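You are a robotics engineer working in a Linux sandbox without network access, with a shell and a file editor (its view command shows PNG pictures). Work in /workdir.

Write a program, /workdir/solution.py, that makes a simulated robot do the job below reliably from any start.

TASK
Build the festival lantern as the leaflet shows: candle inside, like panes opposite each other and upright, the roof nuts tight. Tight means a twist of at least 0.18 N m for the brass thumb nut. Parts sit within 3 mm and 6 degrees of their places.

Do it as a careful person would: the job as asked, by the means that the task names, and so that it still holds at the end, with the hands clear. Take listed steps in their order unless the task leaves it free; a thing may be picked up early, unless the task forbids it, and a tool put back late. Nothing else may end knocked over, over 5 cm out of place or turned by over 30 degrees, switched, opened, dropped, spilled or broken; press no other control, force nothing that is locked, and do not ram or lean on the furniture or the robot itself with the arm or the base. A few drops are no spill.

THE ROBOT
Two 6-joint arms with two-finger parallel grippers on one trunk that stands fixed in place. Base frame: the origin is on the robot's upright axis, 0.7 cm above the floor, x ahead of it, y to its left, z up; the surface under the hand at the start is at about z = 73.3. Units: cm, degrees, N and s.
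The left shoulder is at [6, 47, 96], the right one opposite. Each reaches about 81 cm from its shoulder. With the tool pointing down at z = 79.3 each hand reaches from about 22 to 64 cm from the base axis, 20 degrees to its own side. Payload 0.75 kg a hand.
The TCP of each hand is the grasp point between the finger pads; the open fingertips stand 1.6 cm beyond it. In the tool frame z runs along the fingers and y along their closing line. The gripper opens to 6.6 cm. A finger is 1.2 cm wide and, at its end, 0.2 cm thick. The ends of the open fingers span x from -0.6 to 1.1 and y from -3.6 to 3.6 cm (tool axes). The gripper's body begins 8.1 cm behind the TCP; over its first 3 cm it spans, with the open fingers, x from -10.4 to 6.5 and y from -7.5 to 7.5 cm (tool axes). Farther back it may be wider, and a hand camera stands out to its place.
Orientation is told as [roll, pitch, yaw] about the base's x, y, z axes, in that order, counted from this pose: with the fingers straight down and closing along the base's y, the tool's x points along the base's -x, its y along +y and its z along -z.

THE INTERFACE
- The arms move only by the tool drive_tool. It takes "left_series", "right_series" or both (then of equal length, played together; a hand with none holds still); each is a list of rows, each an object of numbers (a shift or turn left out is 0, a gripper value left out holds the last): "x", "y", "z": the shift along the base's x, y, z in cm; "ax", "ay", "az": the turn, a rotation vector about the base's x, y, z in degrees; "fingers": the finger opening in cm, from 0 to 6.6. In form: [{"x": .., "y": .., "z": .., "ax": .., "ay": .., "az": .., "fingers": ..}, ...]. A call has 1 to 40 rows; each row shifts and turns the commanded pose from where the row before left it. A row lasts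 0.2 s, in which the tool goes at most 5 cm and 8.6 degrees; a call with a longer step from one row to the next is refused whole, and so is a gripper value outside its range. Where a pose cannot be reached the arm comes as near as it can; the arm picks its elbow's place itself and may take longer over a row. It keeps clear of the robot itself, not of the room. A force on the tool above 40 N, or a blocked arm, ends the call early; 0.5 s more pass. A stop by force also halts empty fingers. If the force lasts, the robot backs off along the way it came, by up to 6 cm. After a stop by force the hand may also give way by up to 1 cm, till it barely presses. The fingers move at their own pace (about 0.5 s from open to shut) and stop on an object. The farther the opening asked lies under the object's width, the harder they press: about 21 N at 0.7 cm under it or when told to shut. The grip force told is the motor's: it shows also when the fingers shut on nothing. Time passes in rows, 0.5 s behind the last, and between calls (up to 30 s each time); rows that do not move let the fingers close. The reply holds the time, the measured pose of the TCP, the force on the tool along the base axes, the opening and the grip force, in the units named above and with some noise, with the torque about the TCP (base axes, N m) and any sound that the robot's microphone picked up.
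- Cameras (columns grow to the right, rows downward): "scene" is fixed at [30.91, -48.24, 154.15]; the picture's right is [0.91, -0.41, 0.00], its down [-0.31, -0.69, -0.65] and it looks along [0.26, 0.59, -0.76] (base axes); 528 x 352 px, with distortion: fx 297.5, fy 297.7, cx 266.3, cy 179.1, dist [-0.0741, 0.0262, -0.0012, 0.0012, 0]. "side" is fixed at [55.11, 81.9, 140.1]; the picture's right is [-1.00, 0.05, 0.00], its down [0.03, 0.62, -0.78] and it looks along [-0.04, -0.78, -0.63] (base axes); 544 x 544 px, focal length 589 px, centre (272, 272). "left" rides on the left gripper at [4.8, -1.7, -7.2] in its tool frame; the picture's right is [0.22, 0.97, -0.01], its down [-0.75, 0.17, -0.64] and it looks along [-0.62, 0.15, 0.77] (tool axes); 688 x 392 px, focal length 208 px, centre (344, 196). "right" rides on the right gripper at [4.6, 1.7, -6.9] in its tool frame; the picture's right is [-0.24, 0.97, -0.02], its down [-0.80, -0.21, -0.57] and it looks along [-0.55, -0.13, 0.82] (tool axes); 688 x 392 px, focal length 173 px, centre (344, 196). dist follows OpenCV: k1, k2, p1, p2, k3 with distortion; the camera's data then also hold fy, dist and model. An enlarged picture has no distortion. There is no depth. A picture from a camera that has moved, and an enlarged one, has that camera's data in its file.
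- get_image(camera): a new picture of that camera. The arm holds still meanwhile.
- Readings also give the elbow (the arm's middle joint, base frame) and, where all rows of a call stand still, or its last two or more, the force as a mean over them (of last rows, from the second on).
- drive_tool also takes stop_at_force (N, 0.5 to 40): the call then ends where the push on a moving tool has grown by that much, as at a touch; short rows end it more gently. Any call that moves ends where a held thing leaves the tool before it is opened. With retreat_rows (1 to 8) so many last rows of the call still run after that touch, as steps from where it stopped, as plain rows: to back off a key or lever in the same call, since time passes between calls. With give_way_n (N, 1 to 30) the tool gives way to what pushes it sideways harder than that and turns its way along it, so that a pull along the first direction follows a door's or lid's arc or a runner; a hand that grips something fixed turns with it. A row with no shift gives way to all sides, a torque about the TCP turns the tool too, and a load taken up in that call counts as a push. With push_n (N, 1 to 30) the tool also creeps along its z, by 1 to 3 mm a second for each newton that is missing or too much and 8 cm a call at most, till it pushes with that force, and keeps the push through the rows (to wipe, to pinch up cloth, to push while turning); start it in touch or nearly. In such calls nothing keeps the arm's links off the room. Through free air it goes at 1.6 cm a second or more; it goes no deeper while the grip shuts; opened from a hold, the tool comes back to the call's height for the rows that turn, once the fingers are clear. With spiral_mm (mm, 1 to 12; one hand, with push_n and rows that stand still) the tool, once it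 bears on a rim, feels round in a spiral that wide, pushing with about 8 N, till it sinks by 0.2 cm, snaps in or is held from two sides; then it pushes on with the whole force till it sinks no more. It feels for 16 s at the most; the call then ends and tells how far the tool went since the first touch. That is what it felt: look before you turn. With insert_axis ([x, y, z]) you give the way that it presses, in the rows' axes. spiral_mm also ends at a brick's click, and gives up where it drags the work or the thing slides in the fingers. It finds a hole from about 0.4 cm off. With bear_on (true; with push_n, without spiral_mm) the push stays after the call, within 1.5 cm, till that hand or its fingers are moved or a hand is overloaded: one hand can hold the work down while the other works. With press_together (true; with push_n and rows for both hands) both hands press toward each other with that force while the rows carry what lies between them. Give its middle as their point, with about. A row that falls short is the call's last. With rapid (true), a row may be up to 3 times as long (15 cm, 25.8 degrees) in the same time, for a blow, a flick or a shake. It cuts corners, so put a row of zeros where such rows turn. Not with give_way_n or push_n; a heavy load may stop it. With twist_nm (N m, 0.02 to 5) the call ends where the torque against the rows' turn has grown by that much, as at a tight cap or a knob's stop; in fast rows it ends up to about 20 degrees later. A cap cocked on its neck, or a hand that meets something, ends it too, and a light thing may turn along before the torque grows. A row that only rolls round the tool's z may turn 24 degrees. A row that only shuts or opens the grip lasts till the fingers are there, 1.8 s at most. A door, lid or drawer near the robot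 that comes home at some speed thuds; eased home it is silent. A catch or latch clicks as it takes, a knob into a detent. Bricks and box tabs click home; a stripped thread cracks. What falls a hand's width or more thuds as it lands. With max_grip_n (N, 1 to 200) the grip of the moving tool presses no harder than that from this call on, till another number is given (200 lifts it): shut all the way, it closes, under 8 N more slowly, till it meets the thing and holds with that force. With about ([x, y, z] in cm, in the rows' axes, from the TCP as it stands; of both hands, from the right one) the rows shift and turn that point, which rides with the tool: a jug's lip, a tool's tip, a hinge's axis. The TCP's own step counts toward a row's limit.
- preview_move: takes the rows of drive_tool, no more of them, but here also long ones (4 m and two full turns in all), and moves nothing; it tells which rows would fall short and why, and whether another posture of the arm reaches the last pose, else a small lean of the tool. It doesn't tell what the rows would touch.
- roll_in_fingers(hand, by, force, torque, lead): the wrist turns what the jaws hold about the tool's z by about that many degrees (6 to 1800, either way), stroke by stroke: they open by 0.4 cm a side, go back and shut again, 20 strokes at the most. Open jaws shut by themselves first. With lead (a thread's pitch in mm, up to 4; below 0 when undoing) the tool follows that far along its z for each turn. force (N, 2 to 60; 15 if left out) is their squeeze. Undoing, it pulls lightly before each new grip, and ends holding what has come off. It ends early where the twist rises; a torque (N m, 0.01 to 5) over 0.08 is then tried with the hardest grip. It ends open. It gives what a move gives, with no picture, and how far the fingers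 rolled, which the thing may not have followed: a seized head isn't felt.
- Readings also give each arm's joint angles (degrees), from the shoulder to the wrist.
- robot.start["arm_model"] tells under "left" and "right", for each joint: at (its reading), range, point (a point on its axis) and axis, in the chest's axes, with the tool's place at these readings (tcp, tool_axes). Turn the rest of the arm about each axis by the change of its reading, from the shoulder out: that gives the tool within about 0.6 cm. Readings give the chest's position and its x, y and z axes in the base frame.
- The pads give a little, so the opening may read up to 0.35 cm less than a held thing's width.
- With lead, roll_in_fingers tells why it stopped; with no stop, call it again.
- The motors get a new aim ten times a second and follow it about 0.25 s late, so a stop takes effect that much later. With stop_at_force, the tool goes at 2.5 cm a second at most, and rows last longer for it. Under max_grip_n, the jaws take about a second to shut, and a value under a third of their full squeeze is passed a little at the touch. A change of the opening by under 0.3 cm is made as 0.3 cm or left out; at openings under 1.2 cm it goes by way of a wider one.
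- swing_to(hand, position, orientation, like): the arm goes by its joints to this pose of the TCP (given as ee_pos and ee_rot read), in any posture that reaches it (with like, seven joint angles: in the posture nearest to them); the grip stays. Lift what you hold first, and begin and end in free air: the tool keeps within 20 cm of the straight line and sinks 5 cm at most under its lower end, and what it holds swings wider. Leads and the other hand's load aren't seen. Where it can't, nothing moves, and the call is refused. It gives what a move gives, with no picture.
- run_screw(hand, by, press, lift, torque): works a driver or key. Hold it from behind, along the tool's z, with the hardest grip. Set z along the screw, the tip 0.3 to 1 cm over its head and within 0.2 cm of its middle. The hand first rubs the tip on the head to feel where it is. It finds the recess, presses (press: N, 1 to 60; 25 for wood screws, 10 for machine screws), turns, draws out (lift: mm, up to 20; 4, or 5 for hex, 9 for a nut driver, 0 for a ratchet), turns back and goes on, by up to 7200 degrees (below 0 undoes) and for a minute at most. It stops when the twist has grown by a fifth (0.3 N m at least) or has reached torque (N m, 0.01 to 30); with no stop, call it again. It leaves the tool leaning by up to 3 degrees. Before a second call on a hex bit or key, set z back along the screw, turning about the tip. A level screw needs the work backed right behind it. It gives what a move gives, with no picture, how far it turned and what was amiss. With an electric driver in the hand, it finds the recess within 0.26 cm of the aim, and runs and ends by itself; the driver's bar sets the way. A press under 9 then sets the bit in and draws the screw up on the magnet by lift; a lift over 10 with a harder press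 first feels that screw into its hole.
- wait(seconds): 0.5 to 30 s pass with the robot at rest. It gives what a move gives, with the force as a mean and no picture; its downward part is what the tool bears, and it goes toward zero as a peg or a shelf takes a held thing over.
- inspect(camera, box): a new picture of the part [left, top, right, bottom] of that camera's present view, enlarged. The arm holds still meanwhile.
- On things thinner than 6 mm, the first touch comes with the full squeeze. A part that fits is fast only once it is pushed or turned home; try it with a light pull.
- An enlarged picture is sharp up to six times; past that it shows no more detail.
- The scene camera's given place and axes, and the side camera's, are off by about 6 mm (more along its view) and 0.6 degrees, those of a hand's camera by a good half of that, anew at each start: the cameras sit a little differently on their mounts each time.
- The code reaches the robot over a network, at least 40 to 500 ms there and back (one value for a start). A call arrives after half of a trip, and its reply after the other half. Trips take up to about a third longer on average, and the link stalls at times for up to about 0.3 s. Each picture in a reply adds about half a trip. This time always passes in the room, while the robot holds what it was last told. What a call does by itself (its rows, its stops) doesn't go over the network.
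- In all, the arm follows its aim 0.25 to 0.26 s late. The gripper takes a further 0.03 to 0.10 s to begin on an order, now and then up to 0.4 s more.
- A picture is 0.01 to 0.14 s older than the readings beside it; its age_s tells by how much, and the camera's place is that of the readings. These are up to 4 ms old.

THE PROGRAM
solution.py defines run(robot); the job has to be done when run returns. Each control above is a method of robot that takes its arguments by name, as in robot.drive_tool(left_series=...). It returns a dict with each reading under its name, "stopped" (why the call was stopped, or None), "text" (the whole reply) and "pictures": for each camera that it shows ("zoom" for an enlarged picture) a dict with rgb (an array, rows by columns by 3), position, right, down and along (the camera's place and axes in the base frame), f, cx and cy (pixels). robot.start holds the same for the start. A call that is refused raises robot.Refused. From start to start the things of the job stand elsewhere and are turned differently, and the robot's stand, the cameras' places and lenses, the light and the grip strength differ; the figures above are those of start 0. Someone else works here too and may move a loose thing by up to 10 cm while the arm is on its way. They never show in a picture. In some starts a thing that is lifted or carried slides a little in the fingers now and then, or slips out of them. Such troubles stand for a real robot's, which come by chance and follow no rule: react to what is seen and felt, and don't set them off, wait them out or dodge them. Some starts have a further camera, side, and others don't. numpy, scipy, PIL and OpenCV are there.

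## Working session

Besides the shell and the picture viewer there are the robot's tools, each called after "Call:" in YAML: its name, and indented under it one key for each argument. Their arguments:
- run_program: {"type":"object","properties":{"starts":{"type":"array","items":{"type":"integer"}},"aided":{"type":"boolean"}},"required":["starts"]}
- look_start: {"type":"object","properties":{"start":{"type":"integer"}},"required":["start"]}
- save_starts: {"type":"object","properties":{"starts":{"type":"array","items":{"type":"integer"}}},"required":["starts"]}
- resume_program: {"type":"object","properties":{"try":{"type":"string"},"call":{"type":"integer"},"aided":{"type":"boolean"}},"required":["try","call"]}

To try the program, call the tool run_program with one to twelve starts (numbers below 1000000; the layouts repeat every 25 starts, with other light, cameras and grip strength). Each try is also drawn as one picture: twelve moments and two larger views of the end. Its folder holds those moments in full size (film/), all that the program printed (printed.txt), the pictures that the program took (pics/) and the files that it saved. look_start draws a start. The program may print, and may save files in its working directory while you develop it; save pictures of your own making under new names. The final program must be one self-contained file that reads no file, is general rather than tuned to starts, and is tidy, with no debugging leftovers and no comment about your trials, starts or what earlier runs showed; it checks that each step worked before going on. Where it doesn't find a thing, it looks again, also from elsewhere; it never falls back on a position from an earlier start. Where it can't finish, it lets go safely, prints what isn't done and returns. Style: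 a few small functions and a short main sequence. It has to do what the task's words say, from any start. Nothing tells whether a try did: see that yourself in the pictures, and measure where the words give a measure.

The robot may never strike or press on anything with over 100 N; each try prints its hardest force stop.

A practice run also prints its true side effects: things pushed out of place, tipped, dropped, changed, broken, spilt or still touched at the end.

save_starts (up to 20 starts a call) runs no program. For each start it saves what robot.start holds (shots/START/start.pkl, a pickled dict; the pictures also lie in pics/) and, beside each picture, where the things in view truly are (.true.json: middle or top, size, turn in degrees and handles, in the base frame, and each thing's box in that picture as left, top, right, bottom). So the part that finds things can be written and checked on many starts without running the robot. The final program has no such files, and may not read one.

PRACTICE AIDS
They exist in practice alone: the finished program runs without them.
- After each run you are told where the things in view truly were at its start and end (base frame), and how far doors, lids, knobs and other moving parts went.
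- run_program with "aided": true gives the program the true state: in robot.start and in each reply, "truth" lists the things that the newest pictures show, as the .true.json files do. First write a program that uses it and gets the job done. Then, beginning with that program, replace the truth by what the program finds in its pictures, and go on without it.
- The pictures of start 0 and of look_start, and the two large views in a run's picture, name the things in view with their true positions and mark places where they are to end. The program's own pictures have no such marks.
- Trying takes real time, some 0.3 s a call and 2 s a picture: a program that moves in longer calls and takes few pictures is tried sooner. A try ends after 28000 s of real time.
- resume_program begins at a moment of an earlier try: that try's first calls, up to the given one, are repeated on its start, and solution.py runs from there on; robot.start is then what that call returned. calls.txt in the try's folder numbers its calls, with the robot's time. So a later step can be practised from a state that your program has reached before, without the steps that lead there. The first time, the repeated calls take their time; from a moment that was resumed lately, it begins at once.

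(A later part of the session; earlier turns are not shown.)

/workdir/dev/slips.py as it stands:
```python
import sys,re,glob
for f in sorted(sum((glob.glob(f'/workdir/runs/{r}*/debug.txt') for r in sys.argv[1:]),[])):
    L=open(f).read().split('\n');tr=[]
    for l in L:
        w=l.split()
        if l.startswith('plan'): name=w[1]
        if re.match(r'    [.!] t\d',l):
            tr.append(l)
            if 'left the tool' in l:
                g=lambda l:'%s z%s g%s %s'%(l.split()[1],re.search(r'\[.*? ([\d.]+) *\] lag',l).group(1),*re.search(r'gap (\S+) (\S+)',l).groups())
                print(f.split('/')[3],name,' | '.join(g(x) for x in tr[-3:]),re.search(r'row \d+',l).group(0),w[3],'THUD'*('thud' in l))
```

Call:
run_program:
  starts: [75,76,77,78,79,80,82,83,86,87,89,95]

```text
start 75: the program ran to its end; ended at 3432 s after 1436 calls; force stops 0; side effects: none; picture: runs/058_start75/film.png
truly, at the start (base frame, cm): lantern base middle [59.2, 9.7, 80.8], turned -99.0 degrees; grooved post middle [47.3, 45.5, 80.0], turned 91.0 degrees; grooved post middle [54.0, 45.9, 80.0], turned -35.0 degrees; grooved post middle [59.1, 42.8, 80.0], turned -69.0 degrees; grooved post middle [64.3, 43.8, 80.0], turned -117.0 degrees; red lantern pane middle [49.1, 30.9, 79.9], turned -83.0 degrees; yellow lantern pane middle [60.9, 32.3, 79.9], turned -83.0 degrees; red lantern pane middle [55.0, 31.6, 79.9], turned -83.0 degrees; yellow lantern pane middle [66.8, 32.9, 79.9], turned -83.0 degrees; battery candle middle [56.8, -27.2, 76.9], turned 111.0 degrees; lantern roof middle [62.1, -13.7, 76.3], turned -94.0 degrees; brass thumb nut middle [46.4, -4.9, 74.2], turned 81.0 degrees; brass thumb nut middle [47.5, -10.3, 74.2], turned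 72.0 degrees; brass thumb nut middle [41.1, -15.6, 74.2], turned 49.0 degrees; brass thumb nut middle [47.2, -27.4, 74.2], turned 61.0 degrees; small socket wheel middle [39.9, 83.7, 75.1], turned -80.0 degrees
truly, at the end (base frame, cm): lantern base middle [28.7, 3.7, 80.8], turned -28.0 degrees; grooved post middle [36.1, 6.0, 81.2], turned 63.0 degrees; grooved post middle [31.0, -3.7, 81.2], turned -27.0 degrees; grooved post middle [26.5, 11.1, 81.2], turned -119.0 degrees; grooved post middle [21.4, 1.4, 81.2], turned -120.0 degrees; red lantern pane middle [23.9, 6.2, 81.1], turned -117.0 degrees; yellow lantern pane middle [26.2, -1.2, 81.1], turned -28.0 degrees; red lantern pane middle [33.5, 1.1, 81.1], turned -118.0 degrees; yellow lantern pane middle [31.3, 8.5, 81.1], turned 152.0 degrees; battery candle middle [28.7, 3.7, 79.1], turned 158.0 degrees; lantern roof middle [28.8, 3.8, 89.8], turned -28.0 degrees; brass thumb nut middle [21.4, 1.5, 88.4], turned 74.0 degrees; brass thumb nut middle [36.1, 6.0, 88.4], turned 61.0 degrees; brass thumb nut middle [31.0, -3.6, 88.4], turned 92.0 degrees; brass thumb nut middle [26.5, 11.1, 88.4], turned -129.0 degrees; yellow walnut dish middle [46.6, -50.2, 75.0], turned 167.0 degrees
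Mishap: the nut is not where it was.

start 76: the program ran to its end; ended at 2822 s after 1311 calls; force stops 0; side effects: none; picture: runs/058_start76/film.png
truly, at the start (base frame, cm): lantern base middle [56.3, 13.0, 81.0], turned -71.0 degrees; grooved post middle [48.2, 44.2, 80.1], turned -89.0 degrees; grooved post middle [53.0, 47.2, 80.1], turned -74.0 degrees; grooved post middle [59.2, 43.3, 80.1], turned -178.0 degrees; grooved post middle [64.9, 44.3, 80.1], turned 173.0 degrees; red lantern pane middle [48.0, 31.3, 80.0], turned -83.0 degrees; yellow lantern pane middle [60.5, 32.8, 80.0], turned -83.0 degrees; red lantern pane middle [54.2, 32.0, 80.0], turned -83.0 degrees; yellow lantern pane middle [66.7, 33.5, 80.0], turned -83.0 degrees; battery candle middle [52.4, -22.2, 76.8], turned 133.0 degrees; lantern roof middle [67.7, -13.3, 76.2], turned -82.0 degrees; brass thumb nut middle [46.1, -6.7, 74.0], turned 106.0 degrees; brass thumb nut middle [49.2, -11.2, 74.0], turned 110.0 degrees; brass thumb nut middle [44.4, -17.2, 74.0], turned 128.0 degrees; brass thumb nut middle [44.1, -24.1, 74.0], turned 62.0 degrees; pine parts board middle [57.0, 37.1, 74.6], turned -83.0 degrees
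truly, at the end (base frame, cm): lantern base middle [29.8, 4.5, 81.0], turned -116.0 degrees; grooved post middle [37.5, 7.1, 81.4], turned -116.0 degrees; grooved post middle [27.1, 12.3, 81.4], turned -116.0 degrees; grooved post middle [32.5, -3.2, 81.4], turned -26.0 degrees; grooved post middle [22.0, 1.9, 81.4], turned 154.0 degrees; red lantern pane middle [27.3, -0.8, 81.3], turned -26.0 degrees; yellow lantern pane middle [24.6, 7.2, 81.3], turned -116.0 degrees; red lantern pane middle [32.2, 9.7, 81.3], turned -27.0 degrees; yellow lantern pane middle [34.9, 1.9, 81.3], turned -116.0 degrees; battery candle middle [29.8, 4.6, 79.2], turned 163.0 degrees; lantern roof middle [29.8, 4.6, 90.5], turned -26.0 degrees; brass thumb nut middle [32.4, -3.2, 89.0], turned -76.0 degrees; brass thumb nut middle [37.5, 7.2, 89.0], turned -90.0 degrees; brass thumb nut middle [22.1, 1.9, 89.0], turned -65.0 degrees; brass thumb nut middle [27.1, 12.3, 89.0], turned 104.0 degrees; white melon seed dish middle [52.7, -43.5, 74.9], turned -23.0 degrees

start 77: the program ran to its end; ended at 3038 s after 1371 calls; force stops 0; side effects: none; picture: runs/058_start77/film.png
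truly, at the start (base frame, cm): lantern base middle [51.3, 7.6, 80.2], turned -61.0 degrees; grooved post middle [41.3, 37.3, 79.4], turned 91.0 degrees; grooved post middle [48.9, 35.4, 79.4], turned -163.0 degrees; grooved post middle [55.0, 36.3, 79.4], turned 164.0 degrees; grooved post middle [60.6, 36.3, 79.4], turned -104.0 degrees; red lantern pane middle [43.1, 26.1, 79.3], turned -88.0 degrees; yellow lantern pane middle [54.3, 26.6, 79.3], turned -88.0 degrees; red lantern pane middle [48.7, 26.3, 79.3], turned -88.0 degrees; yellow lantern pane middle [59.9, 26.8, 79.3], turned -88.0 degrees; battery candle middle [72.5, -33.0, 76.5], turned 46.0 degrees; lantern roof middle [62.2, -12.6, 75.9], turned -93.0 degrees; brass thumb nut middle [43.0, -8.6, 74.0], turned 68.0 degrees; brass thumb nut middle [43.9, -16.8, 74.0], turned 98.0 degrees; brass thumb nut middle [53.7, -27.5, 74.0], turned 117.0 degrees; brass thumb nut middle [38.7, -24.9, 74.0], turned 117.0 degrees; pine parts board middle [51.5, 30.7, 74.5], turned -88.0 degrees
truly, at the end (base frame, cm): lantern base middle [29.8, 3.6, 80.2], turned -64.0 degrees; grooved post middle [22.9, 6.0, 80.5], turned 26.0 degrees; grooved post middle [27.4, -3.3, 80.5], turned 116.0 degrees; grooved post middle [32.2, 10.4, 80.5], turned 116.0 degrees; grooved post middle [36.7, 1.2, 80.5], turned -64.0 degrees; red lantern pane middle [32.0, -1.1, 80.5], turned 26.0 degrees; yellow lantern pane middle [34.4, 5.8, 80.5], turned -64.0 degrees; red lantern pane middle [27.6, 8.2, 80.5], turned 26.0 degrees; yellow lantern pane middle [25.2, 1.3, 80.5], turned -64.0 degrees; battery candle middle [29.8, 3.7, 78.6], turned -139.0 degrees; lantern roof middle [29.8, 3.7, 88.7], turned -64.0 degrees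; brass thumb nut middle [36.6, 1.2, 87.3], turned 102.0 degrees; brass thumb nut middle [22.9, 6.0, 87.3], turned 91.0 degrees; brass thumb nut middle [32.2, 10.4, 87.3], turned -121.0 degrees; brass thumb nut middle [27.4, -3.3, 87.3], turned 121.0 degrees; white melon seed dish middle [49.9, -46.3, 74.8], turned 52.0 degrees

start 78: the program ran to its end; ended at 3339 s after 1707 calls; force stops 0; side effects: none; picture: runs/058_start78/film.png
truly, at the start (base frame, cm): lantern base middle [62.3, 12.4, 81.9], turned -50.0 degrees; grooved post middle [48.2, 40.6, 81.1], turned -100.0 degrees; grooved post middle [55.7, 43.0, 81.1], turned -82.0 degrees; grooved post middle [60.2, 41.2, 81.1], turned -176.0 degrees; grooved post middle [64.4, 40.5, 81.1], turned -75.0 degrees; red lantern pane middle [47.8, 31.7, 81.1], turned -94.0 degrees; yellow lantern pane middle [58.9, 30.9, 81.1], turned -94.0 degrees; red lantern pane middle [53.3, 31.3, 81.1], turned -94.0 degrees; yellow lantern pane middle [64.4, 30.5, 81.1], turned -94.0 degrees; battery candle middle [67.1, -27.3, 78.3], turned 102.0 degrees; lantern roof middle [65.9, -16.1, 77.7], turned -73.0 degrees; brass thumb nut middle [39.4, 5.6, 75.7], turned 49.0 degrees; brass thumb nut middle [45.1, -13.4, 75.7], turned 113.0 degrees; brass thumb nut middle [52.0, -12.1, 75.7], turned 71.0 degrees; brass thumb nut middle [52.3, -27.2, 75.7], turned 131.0 degrees; white melon seed dish middle [42.2, -37.0, 76.7], turned -41.0 degrees
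truly, at the end (base frame, cm): lantern base middle [29.6, 2.7, 81.9], turned -38.0 degrees; grooved post middle [36.8, 3.6, 82.2], turned -128.0 degrees; grooved post middle [22.5, 1.9, 82.2], turned -127.0 degrees; grooved post middle [28.8, 9.9, 82.2], turned 142.0 degrees; grooved post middle [30.5, -4.4, 82.2], turned -130.0 degrees; red lantern pane middle [33.7, -0.5, 82.2], turned -128.0 degrees; yellow lantern pane middle [26.5, -1.3, 82.2], turned -38.0 degrees; red lantern pane middle [25.6, 5.8, 82.2], turned -128.0 degrees; yellow lantern pane middle [32.7, 6.7, 82.2], turned 142.0 degrees; battery candle middle [29.6, 2.7, 80.3], turned 139.0 degrees; lantern roof middle [29.7, 2.7, 90.3], turned -38.0 degrees; brass thumb nut middle [36.8, 3.6, 89.0], turned 23.0 degrees; brass thumb nut middle [44.8, -13.8, 75.7], turned 120.0 degrees; brass thumb nut middle [52.0, -12.1, 75.7], turned 71.0 degrees; brass thumb nut middle [52.3, -27.2, 75.7], turned 131.0 degrees; white melon seed dish middle [42.2, -37.0, 76.7], turned -41.0 degrees
Mishap: the left arm was stopped: stopped in row 4 (left hand): the held thing left the tool; the commanded pose is now the measured one.
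Mishap: the nut is not where it was.
Mishap: the nut is not where it was.
Mishap: the left arm was stopped: stopped in row 4 (left hand): the held thing left the tool; the commanded pose is now the measured one.
Mishap: the nut does not go in.
Mishap: the nut does not go in.
Not built in: nut, nut, nut, nut

start 79: the program ran to its end; ended at 2990 s after 1409 calls; force stops 0; side effects: none; picture: runs/058_start79/film.png
truly, at the start (base frame, cm): lantern base middle [56.4, -1.6, 81.9], turned -115.0 degrees; grooved post middle [46.8, 32.5, 81.0], turned 142.0 degrees; grooved post middle [51.7, 34.5, 81.0], turned 124.0 degrees; grooved post middle [59.5, 37.8, 81.0], turned -132.0 degrees; grooved post middle [61.2, 41.9, 81.0], turned -25.0 degrees; red lantern pane middle [64.2, 29.8, 81.0], turned -55.0 degrees; yellow lantern pane middle [54.8, 23.3, 81.0], turned -55.0 degrees; red lantern pane middle [59.5, 26.5, 81.0], turned -55.0 degrees; yellow lantern pane middle [68.9, 33.1, 81.0], turned -55.0 degrees; battery candle middle [59.4, -38.8, 78.1], turned 90.0 degrees; lantern roof middle [63.0, -22.1, 77.5], turned -95.0 degrees; brass thumb nut middle [47.1, -8.7, 75.5], turned 58.0 degrees; brass thumb nut middle [48.3, -20.9, 75.5], turned 75.0 degrees; brass thumb nut middle [43.9, -25.1, 75.5], turned 76.0 degrees; brass thumb nut middle [37.4, -20.4, 75.5], turned 92.0 degrees; pine parts board middle [59.5, 31.8, 76.0], turned -55.0 degrees
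truly, at the end (base frame, cm): lantern base middle [29.9, 3.9, 81.9], turned -118.0 degrees; grooved post middle [37.0, 6.1, 82.2], turned 152.0 degrees; grooved post middle [32.1, -3.2, 82.2], turned -28.0 degrees; grooved post middle [27.7, 11.0, 82.2], turned 153.0 degrees; grooved post middle [22.8, 1.7, 82.2], turned -28.0 degrees; red lantern pane middle [27.4, -0.7, 82.1], turned -28.0 degrees; yellow lantern pane middle [25.3, 6.3, 82.1], turned -118.0 degrees; red lantern pane middle [32.3, 8.6, 82.1], turned -28.0 degrees; yellow lantern pane middle [34.6, 1.4, 82.1], turned -118.0 degrees; battery candle middle [29.9, 4.0, 80.2], turned 152.0 degrees; lantern roof middle [30.0, 4.0, 90.5], turned -27.0 degrees; brass thumb nut middle [32.1, -3.1, 89.1], turned 23.0 degrees; brass thumb nut middle [22.8, 1.7, 89.1], turned 69.0 degrees; brass thumb nut middle [27.7, 11.0, 89.1], turned -144.0 degrees; brass thumb nut middle [37.0, 6.1, 89.1], turned -152.0 degrees; white melon seed dish middle [42.1, -46.2, 76.5], turned -61.0 degrees

start 80: the program ran to its end; ended at 2651 s after 1250 calls; force stops 0; side effects: none; picture: runs/058_start80/film.png
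truly, at the start (base frame, cm): lantern base middle [59.7, 4.5, 82.0], turned -103.0 degrees; grooved post middle [37.2, 36.5, 81.1], turned 55.0 degrees; grooved post middle [41.5, 34.0, 81.1], turned 152.0 degrees; grooved post middle [48.5, 35.2, 81.1], turned -167.0 degrees; grooved post middle [55.3, 37.0, 81.1], turned -20.0 degrees; red lantern pane middle [40.0, 21.9, 81.1], turned -77.0 degrees; yellow lantern pane middle [52.0, 24.8, 81.1], turned -77.0 degrees; red lantern pane middle [46.0, 23.3, 81.1], turned -77.0 degrees; yellow lantern pane middle [58.0, 26.2, 81.1], turned -77.0 degrees; battery candle middle [56.6, -36.6, 77.9], turned 96.0 degrees; lantern roof middle [62.5, -19.0, 77.3], turned -90.0 degrees; brass thumb nut middle [49.6, -13.8, 75.1], turned 52.0 degrees; brass thumb nut middle [50.5, -20.6, 75.1], turned 95.0 degrees; brass thumb nut middle [48.4, -27.1, 75.1], turned 91.0 degrees; brass thumb nut middle [37.4, -22.2, 75.1], turned 125.0 degrees; pine parts board middle [48.1, 28.6, 75.7], turned -77.0 degrees
truly, at the end (base frame, cm): lantern base middle [28.5, 5.2, 82.0], turned -71.0 degrees; grooved post middle [21.4, 8.8, 82.4], turned 18.0 degrees; grooved post middle [35.7, 1.7, 82.4], turned 109.0 degrees; grooved post middle [24.9, -1.9, 82.4], turned 108.0 degrees; grooved post middle [32.1, 12.4, 82.4], turned -69.0 degrees; red lantern pane middle [26.8, 10.5, 82.3], turned 19.0 degrees; yellow lantern pane middle [23.2, 3.4, 82.3], turned -71.0 degrees; red lantern pane middle [30.4, -0.2, 82.3], turned 19.0 degrees; yellow lantern pane middle [33.9, 7.0, 82.3], turned -71.0 degrees; battery candle middle [28.5, 5.3, 80.2], turned 99.0 degrees; lantern roof middle [28.5, 5.3, 91.3], turned -71.0 degrees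; brass thumb nut middle [21.3, 8.8, 89.8], turned -133.0 degrees; brass thumb nut middle [35.6, 1.7, 89.8], turned 28.0 degrees; brass thumb nut middle [32.0, 12.4, 89.8], turned 38.0 degrees; brass thumb nut middle [24.9, -1.9, 89.8], turned -80.0 degrees; white melon seed dish middle [46.3, -48.1, 76.1], turned 21.0 degrees

start 82: the program ran to its end; ended at 3072 s after 1439 calls; force stops 0; side effects: none; picture: runs/058_start82/film.png
truly, at the start (base frame, cm): lantern base middle [54.6, 6.0, 82.0], turned -107.0 degrees; grooved post middle [45.7, 45.7, 81.1], turned -33.0 degrees; grooved post middle [48.5, 43.5, 81.1], turned 148.0 degrees; grooved post middle [53.7, 37.8, 81.1], turned -134.0 degrees; grooved post middle [60.7, 33.7, 81.1], turned -74.0 degrees; red lantern pane middle [38.0, 35.6, 81.1], turned -126.0 degrees; yellow lantern pane middle [47.7, 28.4, 81.1], turned -126.0 degrees; red lantern pane middle [42.8, 32.0, 81.1], turned -126.0 degrees; yellow lantern pane middle [52.5, 24.9, 81.1], turned -126.0 degrees; battery candle middle [52.2, -32.0, 78.0], turned 131.0 degrees; lantern roof middle [62.3, -15.3, 77.3], turned -105.0 degrees; brass thumb nut middle [44.1, -8.7, 75.3], turned 100.0 degrees; brass thumb nut middle [47.3, -13.0, 75.3], turned 86.0 degrees; brass thumb nut middle [42.8, -16.0, 75.3], turned 90.0 degrees; brass thumb nut middle [42.4, -22.5, 75.3], turned 99.0 degrees; pine parts board middle [48.1, 33.7, 75.8], turned -126.0 degrees
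truly, at the end (base frame, cm): lantern base middle [28.8, 4.2, 82.0], turned -50.0 degrees; grooved post middle [21.0, 4.8, 82.3], turned -50.0 degrees; grooved post middle [29.4, 12.0, 82.3], turned 130.0 degrees; grooved post middle [28.2, -3.6, 82.3], turned -140.0 degrees; grooved post middle [36.6, 3.6, 82.3], turned -139.0 degrees; red lantern pane middle [25.3, 8.4, 82.3], turned 40.0 degrees; yellow lantern pane middle [24.6, 0.5, 82.3], turned 130.0 degrees; red lantern pane middle [32.3, -0.1, 82.3], turned 40.0 degrees; yellow lantern pane middle [33.1, 7.7, 82.3], turned 130.0 degrees; battery candle middle [28.8, 4.2, 80.2], turned 156.0 degrees; lantern roof middle [28.9, 4.1, 91.1], turned -50.0 degrees; brass thumb nut middle [21.0, 4.8, 89.6], turned -161.0 degrees; brass thumb nut middle [28.2, -3.6, 89.6], turned 139.0 degrees; brass thumb nut middle [36.6, 3.6, 89.6], turned 144.0 degrees; brass thumb nut middle [29.4, 12.0, 89.6], turned 0.0 degrees; yellow walnut dish middle [44.4, -51.2, 76.2], turned -168.0 degrees

start 83: the program ran to its end; ended at 3307 s after 1331 calls; force stops 0; side effects: none; picture: runs/058_start83/film.png
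truly, at the start (base frame, cm): lantern base middle [59.3, 11.8, 82.7], turned -98.0 degrees; grooved post middle [42.9, 46.1, 81.8], turned 104.0 degrees; grooved post middle [47.4, 46.0, 81.8], turned 95.0 degrees; grooved post middle [53.8, 43.4, 81.8], turned 35.0 degrees; grooved post middle [60.5, 46.1, 81.8], turned 109.0 degrees; red lantern pane middle [42.0, 32.6, 81.8], turned -95.0 degrees; yellow lantern pane middle [54.7, 31.5, 81.8], turned -95.0 degrees; red lantern pane middle [48.3, 32.1, 81.8], turned -95.0 degrees; yellow lantern pane middle [61.1, 31.0, 81.8], turned -95.0 degrees; battery candle middle [59.3, -27.1, 78.5], turned 102.0 degrees; lantern roof middle [62.3, -12.9, 77.8], turned -85.0 degrees; brass thumb nut middle [45.4, 4.0, 75.6], turned 109.0 degrees; brass thumb nut middle [43.4, -10.8, 75.6], turned 81.0 degrees; brass thumb nut middle [42.3, -21.1, 75.6], turned 92.0 degrees; brass thumb nut middle [49.3, -24.6, 75.6], turned 73.0 degrees; pine parts board middle [51.7, 36.6, 76.2], turned -95.0 degrees
truly, at the end (base frame, cm): lantern base middle [30.1, 6.5, 82.7], turned -45.0 degrees; grooved post middle [30.2, 14.8, 83.1], turned 44.0 degrees; grooved post middle [38.4, 6.4, 83.1], turned 45.0 degrees; grooved post middle [30.0, -1.8, 83.1], turned -136.0 degrees; grooved post middle [21.8, 6.5, 83.1], turned 44.0 degrees; red lantern pane middle [26.0, 10.6, 83.1], turned -135.0 degrees; yellow lantern pane middle [25.9, 2.3, 83.1], turned -46.0 degrees; red lantern pane middle [34.2, 2.2, 83.1], turned -135.0 degrees; yellow lantern pane middle [34.3, 10.5, 83.1], turned -45.0 degrees; battery candle middle [30.0, 6.5, 80.9], turned 116.0 degrees; lantern roof middle [30.1, 6.4, 92.4], turned -46.0 degrees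; brass thumb nut middle [38.4, 6.4, 90.9], turned 136.0 degrees; brass thumb nut middle [30.2, 14.8, 90.9], turned -29.0 degrees; brass thumb nut middle [30.0, -1.8, 90.9], turned 68.0 degrees; brass thumb nut middle [21.8, 6.6, 90.9], turned 55.0 degrees; white melon seed dish middle [45.5, -43.6, 76.6], turned -36.0 degrees

start 86: the program ran to its end; ended at 2977 s after 1372 calls; force stops 0; side effects: none; picture: runs/058_start86/film.png
truly, at the start (base frame, cm): lantern base middle [58.2, -16.2, 81.2], turned -85.0 degrees; grooved post middle [40.7, 20.8, 80.3], turned 81.0 degrees; grooved post middle [46.9, 19.5, 80.3], turned -100.0 degrees; grooved post middle [51.5, 19.9, 80.3], turned -86.0 degrees; grooved post middle [57.4, 21.4, 80.3], turned -63.0 degrees; red lantern pane middle [42.1, 7.4, 80.3], turned -85.0 degrees; yellow lantern pane middle [48.4, 8.0, 80.3], turned -85.0 degrees; red lantern pane middle [54.7, 8.5, 80.3], turned -85.0 degrees; yellow lantern pane middle [61.1, 9.1, 80.3], turned -85.0 degrees; battery candle middle [53.9, -40.6, 77.0], turned 119.0 degrees; lantern roof middle [67.4, -40.7, 76.3], turned -63.0 degrees; brass thumb nut middle [66.1, -27.5, 74.1], turned 78.0 degrees; brass thumb nut middle [48.1, -35.2, 74.1], turned 49.0 degrees; brass thumb nut middle [49.4, -50.9, 74.1], turned 114.0 degrees; brass thumb nut middle [41.9, -47.8, 74.1], turned 108.0 degrees; pine parts board middle [50.9, 13.0, 74.7], turned -85.0 degrees
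truly, at the end (base frame, cm): lantern base middle [27.5, -3.2, 81.2], turned -99.0 degrees; grooved post middle [22.7, 3.4, 81.6], turned -11.0 degrees; grooved post middle [34.1, 1.6, 81.6], turned 82.0 degrees; grooved post middle [20.8, -8.1, 81.6], turned -9.0 degrees; grooved post middle [32.3, -9.9, 81.6], turned -99.0 degrees; red lantern pane middle [28.4, 2.4, 81.5], turned -9.0 degrees; yellow lantern pane middle [21.8, -2.4, 81.5], turned -99.0 degrees; red lantern pane middle [26.5, -9.0, 81.5], turned -9.0 degrees; yellow lantern pane middle [33.3, -4.2, 81.5], turned -99.0 degrees; battery candle middle [27.4, -3.3, 79.4], turned -160.0 degrees; lantern roof middle [27.6, -3.2, 90.9], turned -9.0 degrees; brass thumb nut middle [20.8, -8.1, 89.3], turned -9.0 degrees; brass thumb nut middle [32.3, -9.9, 89.3], turned -56.0 degrees; brass thumb nut middle [22.6, 3.4, 89.3], turned 35.0 degrees; brass thumb nut middle [34.2, 1.6, 89.3], turned 31.0 degrees; small socket wheel middle [22.2, 43.3, 74.8], turned -95.0 degrees

start 87: the program ran to its end; ended at 3437 s after 1488 calls; force stops 1, the hardest at 40 N; side effects: none; picture: runs/058_start87/film.png
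truly, at the start (base frame, cm): lantern base middle [56.2, 2.2, 81.1], turned -91.0 degrees; grooved post middle [44.8, 34.5, 80.3], turned -92.0 degrees; grooved post middle [50.5, 34.3, 80.3], turned -92.0 degrees; grooved post middle [56.3, 34.1, 80.3], turned -92.0 degrees; grooved post middle [62.0, 33.9, 80.3], turned -92.0 degrees; red lantern pane middle [44.6, 22.4, 80.3], turned -92.0 degrees; yellow lantern pane middle [56.1, 22.0, 80.3], turned -92.0 degrees; red lantern pane middle [50.3, 22.2, 80.3], turned -92.0 degrees; yellow lantern pane middle [61.8, 21.8, 80.3], turned -92.0 degrees; battery candle middle [54.8, -37.0, 77.3], turned 88.0 degrees; lantern roof middle [67.2, -23.5, 76.7], turned -90.0 degrees; brass thumb nut middle [39.5, -1.4, 74.7], turned 127.0 degrees; brass thumb nut middle [52.4, -13.0, 74.7], turned 80.0 degrees; brass thumb nut middle [45.6, -18.1, 74.7], turned 106.0 degrees; brass thumb nut middle [44.7, -23.0, 74.7], turned 98.0 degrees; small socket wheel middle [33.8, 65.3, 75.6], turned -33.0 degrees
truly, at the end (base frame, cm): lantern base middle [29.0, 3.8, 81.1], turned -61.0 degrees; grooved post middle [21.9, 5.9, 81.5], turned -151.0 degrees; grooved post middle [31.1, 11.0, 81.5], turned -152.0 degrees; grooved post middle [36.2, 1.7, 81.5], turned -61.0 degrees; grooved post middle [26.9, -3.4, 81.5], turned -151.0 degrees; red lantern pane middle [31.5, -0.9, 81.4], turned -151.0 degrees; yellow lantern pane middle [24.4, 1.3, 81.4], turned -62.0 degrees; red lantern pane middle [26.6, 8.4, 81.4], turned -151.0 degrees; yellow lantern pane middle [33.6, 6.3, 81.4], turned -61.0 degrees; battery candle middle [29.1, 3.8, 79.4], turned 101.0 degrees; lantern roof middle [29.1, 3.9, 89.8], turned -61.0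 degrees; brass thumb nut middle [31.1, 11.0, 88.4], turned -83.0 degrees; brass thumb nut middle [21.9, 5.9, 88.4], turned 114.0 degrees; brass thumb nut middle [36.2, 1.7, 88.4], turned 89.0 degrees; brass thumb nut middle [26.9, -3.4, 88.4], turned 124.0 degrees; white melon seed dish middle [48.9, -44.1, 75.8], turned -19.0 degrees
Mishap: the right arm was stopped: stopped in row 4 (right hand): the force on the tool passed its limit at 40 N (the readings are from after the stop); the commanded pose is now the measured one.

start 89: the program ran to its end; ended at 4097 s after 1884 calls; force stops 0; side effects: none; picture: runs/058_start89/film.png
truly, at the start (base frame, cm): lantern base middle [58.0, 10.0, 82.6], turned -73.0 degrees; grooved post middle [45.4, 40.9, 81.7], turned -80.0 degrees; grooved post middle [52.0, 43.4, 81.7], turned -7.0 degrees; grooved post middle [60.1, 41.3, 81.7], turned 179.0 degrees; grooved post middle [65.9, 41.0, 81.7], turned 140.0 degrees; red lantern pane middle [48.2, 28.6, 81.6], turned -85.0 degrees; yellow lantern pane middle [61.0, 29.7, 81.6], turned -85.0 degrees; red lantern pane middle [54.6, 29.1, 81.6], turned -85.0 degrees; yellow lantern pane middle [67.4, 30.2, 81.6], turned -85.0 degrees; battery candle middle [73.1, -25.3, 78.4], turned 125.0 degrees; lantern roof middle [63.9, -10.3, 77.7], turned -81.0 degrees; brass thumb nut middle [46.0, -4.0, 75.4], turned 143.0 degrees; brass thumb nut middle [52.1, -13.0, 75.4], turned 71.0 degrees; brass thumb nut middle [48.6, -20.1, 75.4], turned 80.0 degrees; brass thumb nut middle [55.6, -24.9, 75.4], turned 91.0 degrees; small socket wheel middle [26.2, 79.2, 76.1], turned -80.0 degrees
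truly, at the end (base frame, cm): lantern base middle [29.8, 6.1, 82.6], turned -44.0 degrees; grooved post middle [21.4, 5.9, 83.0], turned -135.0 degrees; grooved post middle [29.5, 14.5, 83.0], turned -44.0 degrees; grooved post middle [38.1, 6.3, 83.0], turned 136.0 degrees; grooved post middle [30.0, -2.3, 83.0], turned 137.0 degrees; red lantern pane middle [34.0, 1.9, 82.9], turned -133.0 degrees; yellow lantern pane middle [25.6, 1.8, 82.9], turned -43.0 degrees; red lantern pane middle [25.5, 10.1, 82.9], turned -133.0 degrees; yellow lantern pane middle [33.8, 10.3, 82.9], turned -44.0 degrees; battery candle middle [29.7, 6.1, 80.7], turned -19.0 degrees; lantern roof middle [29.7, 6.1, 92.4], turned -43.0 degrees; brass thumb nut middle [29.6, 14.5, 90.8], turned -134.0 degrees; brass thumb nut middle [38.1, 6.3, 90.8], turned 4.0 degrees; brass thumb nut middle [21.4, 5.9, 90.8], turned 3.0 degrees; brass thumb nut middle [30.0, -2.2, 90.8], turned -39.0 degrees; white melon seed dish middle [50.6, -41.1, 76.2], turned 28.0 degrees
Mishap: the right arm was stopped: stopped in row 6 (right hand): the held thing left the tool; the commanded pose is now the measured one.
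Mishap: the right arm was stopped: stopped in row 6 (right hand): the held thing left the tool; the commanded pose is now the measured one.

start 95: the program ran to its end; ended at 2259 s after 1053 calls; force stops 0; side effects: none; picture: runs/058_start95/film.png
truly, at the start (base frame, cm): lantern base middle [55.9, -0.3, 80.7], turned -119.0 degrees; grooved post middle [49.0, 40.2, 79.8], turned -72.0 degrees; grooved post middle [56.0, 40.7, 79.8], turned -112.0 degrees; grooved post middle [60.2, 38.8, 79.8], turned -13.0 degrees; grooved post middle [67.4, 37.5, 79.8], turned 36.0 degrees; red lantern pane middle [47.1, 28.1, 79.8], turned -105.0 degrees; yellow lantern pane middle [58.7, 25.0, 79.8], turned -105.0 degrees; red lantern pane middle [52.9, 26.6, 79.8], turned -105.0 degrees; yellow lantern pane middle [64.6, 23.5, 79.8], turned -105.0 degrees; battery candle middle [63.8, -39.5, 76.7], turned 71.0 degrees; lantern roof middle [59.4, -27.1, 76.1], turned -86.0 degrees; brass thumb nut middle [42.6, -9.1, 74.0], turned 53.0 degrees; brass thumb nut middle [48.8, -17.1, 74.0], turned 64.0 degrees; brass thumb nut middle [34.2, -22.0, 74.0], turned 62.0 degrees; brass thumb nut middle [50.9, -40.4, 74.0], turned 55.0 degrees; pine parts board middle [57.2, 30.1, 74.6], turned -105.0 degrees
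truly, at the end (base frame, cm): lantern base middle [29.5, 5.6, 80.7], turned -136.0 degrees; grooved post middle [29.5, 13.4, 81.0], turned -137.0 degrees; grooved post middle [37.3, 5.6, 81.0], turned -135.0 degrees; grooved post middle [29.4, -2.2, 81.0], turned -135.0 degrees; grooved post middle [21.7, 5.7, 81.0], turned -46.0 degrees; red lantern pane middle [37.6, 47.3, 73.2], turned -11.0 degrees; yellow lantern pane middle [58.1, 25.2, 79.8], turned -105.0 degrees; red lantern pane middle [42.6, 28.7, 74.9], turned -105.0 degrees; yellow lantern pane middle [63.9, 23.6, 79.8], turned -105.0 degrees; battery candle middle [29.5, 5.7, 78.9], turned 89.0 degrees; lantern roof middle [59.4, -27.1, 76.1], turned -86.0 degrees; brass thumb nut middle [42.6, -9.1, 74.0], turned 53.0 degrees; brass thumb nut middle [48.8, -17.1, 74.0], turned 64.0 degrees; brass thumb nut middle [34.2, -22.0, 74.0], turned 62.0 degrees; brass thumb nut middle [50.9, -40.4, 74.0], turned 55.0 degrees; white melon seed dish middle [45.7, -47.7, 74.8], turned -12.0 degrees
Mishap: the left arm was stopped: stopped in row 8 (left hand): the held thing left the tool; the commanded pose is now the measured one.
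Mishap: the red pane does not go in.
Mishap: the left arm was stopped: stopped in row 17 (left hand): the held thing left the tool; the commanded pose is now the measured one.
Mishap: no red pane is to be seen.
Mishap: no red pane is to be seen.
Mishap: no red pane is to be seen.
Not built in: red pane, red pane, yellow pane, yellow pane, roof, nut, nut, nut, nut
```

```bash
cd /workdir && python3 dev/slips.py 058 | cut -c1-150; sed -n '/== step 10/,$p' runs/058_start78/debug.txt | grep "tipped\|PRINT\|== step\|^plan\|dabs\|measure nut\|seen\|stroke" | awk '/dabs/{last=$0; next} {if(last){print last; last=""}; print}' | cut -c1-130 | head -60
```

```text
058_start78 nut t1732.5 z90.78 g2.20 20N | t1734.0 z90.96 g2.20 21N | t1735.4 z91.41 g0.00 14N row 4 n4 
058_start78 nut t2489.0 z90.07 g2.17 21N | t2490.5 z90.12 g2.09 21N | t2492.0 z90.22 g0.00 12N row 4 n4 
058_start89 candle t352.3 z81.67 g3.94 31N | t353.2 z81.67 g3.94 31N | t355.2 z87.21 g0.00 24N row 6 n14 
058_start89 nut t1754.9 z78.49 g2.54 31N | t1755.8 z78.49 g2.54 31N | t1758.2 z84.38 g0.00 22N row 6 n17 
058_start95 red t836.2 z86.99 g0.34 7N | t837.2 z87.27 g0.31 24N | t840.3 z98.29 g0.00 19N row 8 n12 
058_start95 red t1352.2 z99.35 g0.31 24N | t1354.3 z104.3 g0.31 24N | t1359.0 z105.35 g0.00 19N row 17 n19 THUD
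== step 10 nut t 1276.50 real 1481
plan nut left [31. 27.] cost 9.80 lean 0.00 [-41.29  21.5  125.74   4.19  33.46   5.47] [-55.53  38.86  61.17   4.26  81.04  -4.47
  tipped 0.70 0.70 2.49
  measure nut 0.69 [-0.16 -0.06  0.18 -0.    0.   -0.  ] [30.97 26.83 74.99]
  measure nut 0.72 [ 0.   -0.02  0.    0.    0.   -0.  ] [30.99 26.83 74.99]
  measure nut 0.83 [ 0.01 -0.02  0.12  0.12 -0.04  0.  ] [36.15  5.19 90.03]
  seen [-0.08  0.07  1.31 -0.12  0.13  0.3 ]
  dabs [0.25 0.06]
  tipped 0.78 0.78 0.29
  measure nut 0.78 [0.01 0.04 0.09 0.   0.   0.  ] [36.26  5.14 88.82]
  measure nut 0.81 [-0.03  0.01  0.   -0.   -0.   -0.  ] [36.26  5.16 88.82]
   stroke [ 0.02  0.05 -0.06] 0.20 0.09
   stroke [ 0.06 -0.03 -0.03] -3.90 0.07
PRINT Mishap: the left arm was stopped: stopped in row 4 (left hand): the held thing left the tool; the commanded pose is now the 
== step 11 nut t 1989.80 real 2636
plan nut right [ 47.59 -59.99] cost 7.54 lean 5.00 [-20.29  32.51 100.68   7.57  39.76  -2.04] [57.25 52.99 33.76  8.12 86.16 -8.2
  tipped 0.31 0.40 80.50
  measure nut 0.28 [-0.32  0.24  0.02  0.    0.    0.  ] [ 47.43 -59.61  75.35]
PRINT Mishap: the nut is not where it was.
== step 12 nut t 2137.70 real 2741
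plan nut right [ 47.86 -60.24] cost 7.47 lean 5.00 [-20.48  33.13  99.78   7.59  40.04  -2.27] [57.27 52.5  34.72  8.04 85.65 -7.7
  tipped 0.28 0.35 91.32
  measure nut 0.26 [ 0.18  0.56  0.01  0.   -0.   -0.  ] [ 48.3  -59.85  75.22]
PRINT Mishap: the nut is not where it was.
== step 13 nut t 2411.30 real 2935
  tipped 0.82 0.82 0.85
  measure nut 0.81 [-0.04 -0.11 -0.41  0.    0.01  0.  ] [36.37  4.92 88.29]
  measure nut 0.79 [-0.01 -0.01 -0.    0.   -0.   -0.  ] [36.36  4.92 88.28]
   stroke [-0.13 -0.2  -0.01] -3.30 0.25
PRINT Mishap: the left arm was stopped: stopped in row 4 (left hand): the held thing left the tool; the commanded pose is now the 
== step 14 nut t 2616.60 real 3114
plan nut right [ 44.7  -13.03] cost 16.04 lean 5.00 [38.51 42.67 82.22  7.64 48.06 -3.23] [56.63 48.84 41.68  7.73 82.34 -4.28]
  tipped 0.62 0.62 3.82
  measure nut 0.60 [ 0.09  0.08 -0.04  0.    0.   -0.  ] [ 44.74 -12.91  74.55]
  measure nut 0.73 [0.03 0.01 0.   0.   0.   0.  ] [ 44.76 -12.89  74.55]
  measure nut 0.67 [-0.03  0.07  0.04  0.09 -0.15  0.  ] [36.6   3.95 90.16]
  seen [-0.07  0.13  1.5  -0.02 -0.37 -0.36]
  dabs [0.93 0.9  0.93 0.92 0.93 0.87 0.86 0.9  0.82 0.82]
  measure nut 0.53 [-0.04 -0.03  0.17  0.03 -0.08 -0.  ] [36.67  3.59 89.73]
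  seen [-0.01 -0.24  1.08 -0.38  0.25  0.  ]
  dabs [1.   1.02 1.   1.   1.02 0.99 1.03 1.01 0.97 1.  ]
  measure nut 0.58 [-0.07  0.    0.09  0.06 -0.21  0.  ] [36.67  3.73 89.73]
  seen [-0.03 -0.13  1.07 -0.11  0.03 -0.02]
  dabs [1.05 1.04 0.92 0.97 0.96 0.95 0.94 0.96 0.93 0.89]
  measure nut 0.64 [ 0.01 -0.04  0.17  0.02 -0.13  0.  ] [36.83  3.68 89.9 ]
  seen [ 0.12 -0.21  1.23 -0.2  -0.02 -0.18]
  dabs [1.1  1.06 1.08 1.07 1.07 1.06 0.89 0.94 0.93 0.92]
  measure nut 0.62 [-0.03 -0.02  0.16  0.07 -0.16 -0.  ] [36.71  3.86 89.75]
  seen [-0.01 -0.04  1.08 -0.27  0.21  0.02]
  dabs [1.08 1.05 1.06 1.09 1.06 1.09 1.09 1.01 1.05 1.05]
  measure nut 0.68 [-0.   -0.09  0.04 -0.01  0.02 -0.  ] [35.56  4.45 90.17]
  seen [-1.17  0.53  1.53  0.03  0.38  1.17]
  dabs [1.48 1.47 1.48 1.46 1.47 1.07 1.06 1.05 1.07 1.04]
  measure nut 0.68 [-0.05  0.19 -0.01  0.17 -0.11  0.  ] [37.92  2.94 90.15]
  seen [ 1.18 -0.96  1.5  -0.19 -0.05 -1.14]
  dabs [1.48 1.47 1.49 1.48 1.47 1.1  1.05 1.01 1.04 1.  ]
  measure nut 0.63 [-0.02 -0.1   0.08  0.06 -0.17  0.  ] [36.67  4.09 89.86]
  seen [-0.07  0.06  1.2   0.09  0.13 -0.34]
  dabs [1.08 1.05 1.08 1.1  1.09 1.11 1.08 1.1  1.08 1.08]
PRINT Mishap: the nut does not go in.
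```

```bash
cd /workdir && f=runs/058_start78/debug.txt; n=$(grep -n PRINT $f | head -1 | cut -d: -f1); sed -n "$((n-52)),$((n))p" $f | cut -c1-140 | sed 's/lag\[[^]]*\]//' | awk 'NR%2==0 || NR>36'; n=$(grep -n PRINT $f | sed -n 4p | cut -d: -f1); echo; sed -n "$((n-70)),$((n))p" $f | grep -v twist | cut -c1-140 | sed 's/lag\[[^]]*\]//' | tail -42
```

```text
    . t1687.3 l n4 [36.22  5.51 90.27]  gap 2.17 21N F[0.7, -0.9, 1.2] T0.02  
    . t1690.3 l n4 [36.23  5.51 90.28]  gap 2.17 22N F[2.0, -0.5, 4.0] T0.04  
    . t1693.3 l n4 [36.25  5.52 90.29]  gap 2.17 21N F[-0.3, 1.1, -0.2] T0.04  
    . t1696.3 l n4 [36.43  5.45 90.26]  gap 2.17 22N F[-1.2, 1.6, -0.5] T0.00  
    . t1699.4 l n4 [36.51  5.53 90.28]  gap 2.17 21N F[-3.3, 5.6, -1.8] T0.02  
    . t1702.4 l n4 [36.65  5.32 90.27]  gap 2.17 21N F[-3.8, 6.3, 0.3] T0.04  
    . t1705.4 l n4 [36.61  5.02 90.36]  gap 2.17 21N F[-3.1, 4.9, 0.3] T0.12  
    . t1706.9 l n4 [36.6   4.97 90.33]  gap 2.17 21N F[1.7, -2.8, -3.2] T0.14  
    . t1708.4 l n4 [36.56  5.   90.39]  gap 2.17 21N F[1.5, -3.2, -5.3] T0.18  
    . t1710.0 l n4 [36.53  5.02 90.41]  gap 2.17 21N F[2.2, -2.1, -5.0] T0.18  
    . t1711.5 l n4 [36.51  5.04 90.44]  gap 2.17 21N F[-1.7, 1.1, -5.4] T0.18  
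    . t1713.0 l n4 [36.47  5.01 90.47]  gap 2.17 20N F[1.5, -1.9, -4.6] T0.22  
    . t1714.5 l n4 [36.42  5.02 90.52]  gap 2.20 21N F[-1.6, 0.0, -4.9] T0.19  
    . t1716.0 l n4 [36.4   5.02 90.52]  gap 2.20 21N F[-0.5, -0.6, -4.9] T0.17  
    . t1717.5 l n4 [36.38  5.03 90.54]  gap 2.20 21N F[-0.8, 1.0, -4.5] T0.14  
    . t1719.0 l n4 [36.41  4.85 90.58]  gap 2.23 21N F[0.9, -2.5, -3.8] T0.11  
    . t1720.5 l n4 [36.4   5.03 90.58]  gap 2.20 21N F[-1.7, 1.1, -5.9] T0.08  
   twist 3.00 0.13 2.17 -6.40 [-0.07  0.09  0.47]
    . t1723.5 l n4 [36.34  4.84 90.7 ]  gap 2.17 21N F[1.6, -2.4, -4.2] T0.16  
   twist 0.50 0.16 2.17 -4.20 [-0.15 -0.02  0.59]
    . t1725.0 l n4 [36.39  4.7  90.7 ]  gap 2.17 22N F[2.0, -2.7, -3.8] T0.22  
   twist -2.00 0.22 2.17 -3.80 [-0.08 -0.15  0.58]
    . t1726.5 l n4 [36.33  4.69 90.79]  gap 2.17 21N F[-0.2, -0.9, -4.9] T0.21  
   twist -4.50 0.21 2.17 -4.90 [-0.13 -0.15  0.68]
    . t1728.0 l n4 [36.34  4.58 90.79]  gap 2.20 21N F[3.5, -5.7, -2.6] T0.14  
   twist -7.00 0.14 2.20 -2.60 [-0.1  -0.26  0.68]
    . t1729.5 l n4 [36.36  4.61 90.76]  gap 2.20 21N F[3.1, -4.4, -2.5] T0.13  
   twist -9.50 0.13 2.20 -2.50 [-0.06 -0.22  0.64]
    . t1731.0 l n4 [36.37  4.64 90.8 ]  gap 2.20 21N F[1.8, -4.4, -3.1] T0.13  
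   twist -12.00 0.13 2.20 -3.10 [-0.04 -0.18  0.69]
    . t1732.5 l n4 [36.41  4.61 90.78]  gap 2.20 20N F[1.9, -2.6, -3.2] T0.10  
    . t1734.0 l n4 [36.29  4.49 90.96]  gap 2.20 21N F[2.6, -3.9, -3.5] T0.12  
   twist -17.00 0.12 2.20 -3.50 [-0.09 -0.33  0.84]
    ! t1735.4 l n4 [36.45  4.67 91.41]  gap 0.00 14N F[0.6, -1.2, 0.3] T0.04 STOPPED stopped in row 
PRINT Mishap: the left arm was stopped: stopped in row 4 (left hand): the held thing left the tool; the commanded pose is now the measured o

    . fit 756
    . fit 757
    . fit 758
    . fit 759
    . fit 760
  tipped 0.82 0.82 0.85
    . fit 761
    . fit 762
  measure nut 0.81 [-0.04 -0.11 -0.41  0.    0.01  0.  ] [36.37  4.92 88.29]
    . t2451.6 l n8 [36.5   4.61 93.02]  gap 4.09 0N F[2.6, -3.0, 1.3] T0.04  
    . view 320 left f=1034
    . fit 763
    . fit 764
  measure nut 0.79 [-0.01 -0.01 -0.    0.   -0.   -0.  ] [36.36  4.92 88.28]
    . t2453.7 l n5 [36.6   4.69 92.15]  gap 4.09 0N F[3.7, -5.1, 0.5] T0.01  
    . t2455.4 l n5 [36.51  4.77 91.26]  gap 4.09 0N F[1.1, -0.4, 1.1] T0.00  
    . t2456.9 l n4 [36.54  4.73 90.66]  gap 4.09 0N F[0.8, 1.3, 1.9] T-0.01  
    . t2458.4 l n4 [36.58  4.65 90.15]  gap 4.09 0N F[0.2, -0.4, 0.9] T0.00  
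  at grasp [ 0.    0.04 -0.03 -0.06 -0.02 -0.06] 0.90
    . t2459.5 l n1 [36.56  4.68 90.01]  gap 2.17 22N F[-3.1, 4.8, 0.4] T0.04  
  grip nut 2.17 2.27
    . t2461.0 l n4 [36.55  4.66 90.  ]  gap 2.20 21N F[0.6, -2.4, -3.0] T0.18  
    . t2462.5 l n4 [36.43  4.38 90.18]  gap 2.20 21N F[0.5, -1.9, -5.4] T0.25  
    . t2464.1 l n4 [36.41  4.4  90.17]  gap 2.20 21N F[3.3, -6.6, -3.3] T0.13  
   stroke [-0.13 -0.2  -0.01] -3.30 0.25
    . t2465.2 l n1 [36.4   4.6  89.93]  gap 4.12 0N F[4.2, -6.3, -1.4] T0.02  
    . t2472.9 l n35 [36.19  5.36 89.89]  gap 4.12 0N F[1.7, -0.3, -1.8] T-0.01  
    . t2474.3 l n4 [36.19  5.24 90.  ]  gap 4.12 0N F[3.3, -5.5, -1.2] T0.02  
    . t2475.4 l n1 [36.2   5.25 90.02]  gap 2.20 21N F[1.8, -1.7, 0.0] T-0.02  
  grip nut 2.20 2.27
    . t2476.9 l n4 [36.21  5.29 90.07]  gap 2.17 21N F[-2.9, 4.7, -1.3] T-0.01  
    . t2478.4 l n4 [36.26  5.26 90.07]  gap 2.15 21N F[-3.5, 4.2, -0.2] T0.09  
    . t2479.9 l n4 [36.27  5.31 90.07]  gap 2.15 21N F[1.5, -1.3, 0.5] T0.11  
    . t2481.4 l n4 [36.33  5.31 90.06]  gap 2.15 21N F[2.5, -3.8, -0.5] T0.17  
    . t2483.0 l n4 [36.35  5.33 90.06]  gap 2.15 20N F[2.1, -2.8, -0.3] T0.20  
    . t2484.5 l n4 [36.36  5.35 90.09]  gap 2.17 21N F[0.2, -0.1, -0.3] T0.17  
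    . t2486.0 l n4 [36.41  5.39 90.09]  gap 2.17 20N F[1.3, 0.1, -0.1] T0.21  
    . t2487.5 l n4 [36.48  5.43 90.05]  gap 2.20 21N F[0.8, 0.9, -0.2] T0.19  
    . t2489.0 l n4 [36.55  5.4  90.07]  gap 2.17 21N F[-0.3, 1.7, 0.5] T0.12  
    . t2490.5 l n4 [36.66  5.43 90.12]  gap 2.09 21N F[-1.2, 2.0, -1.1] T0.00  
    ! t2492.0 l n4 [37.28  5.76 90.22]  gap 0.00 12N F[0.4, 2.3, -0.1] T0.04 STOPPED stopped in row 
PRINT Mishap: the left arm was stopped: stopped in row 4 (left hand): the held thing left the tool; the commanded pose is now the measured o
```

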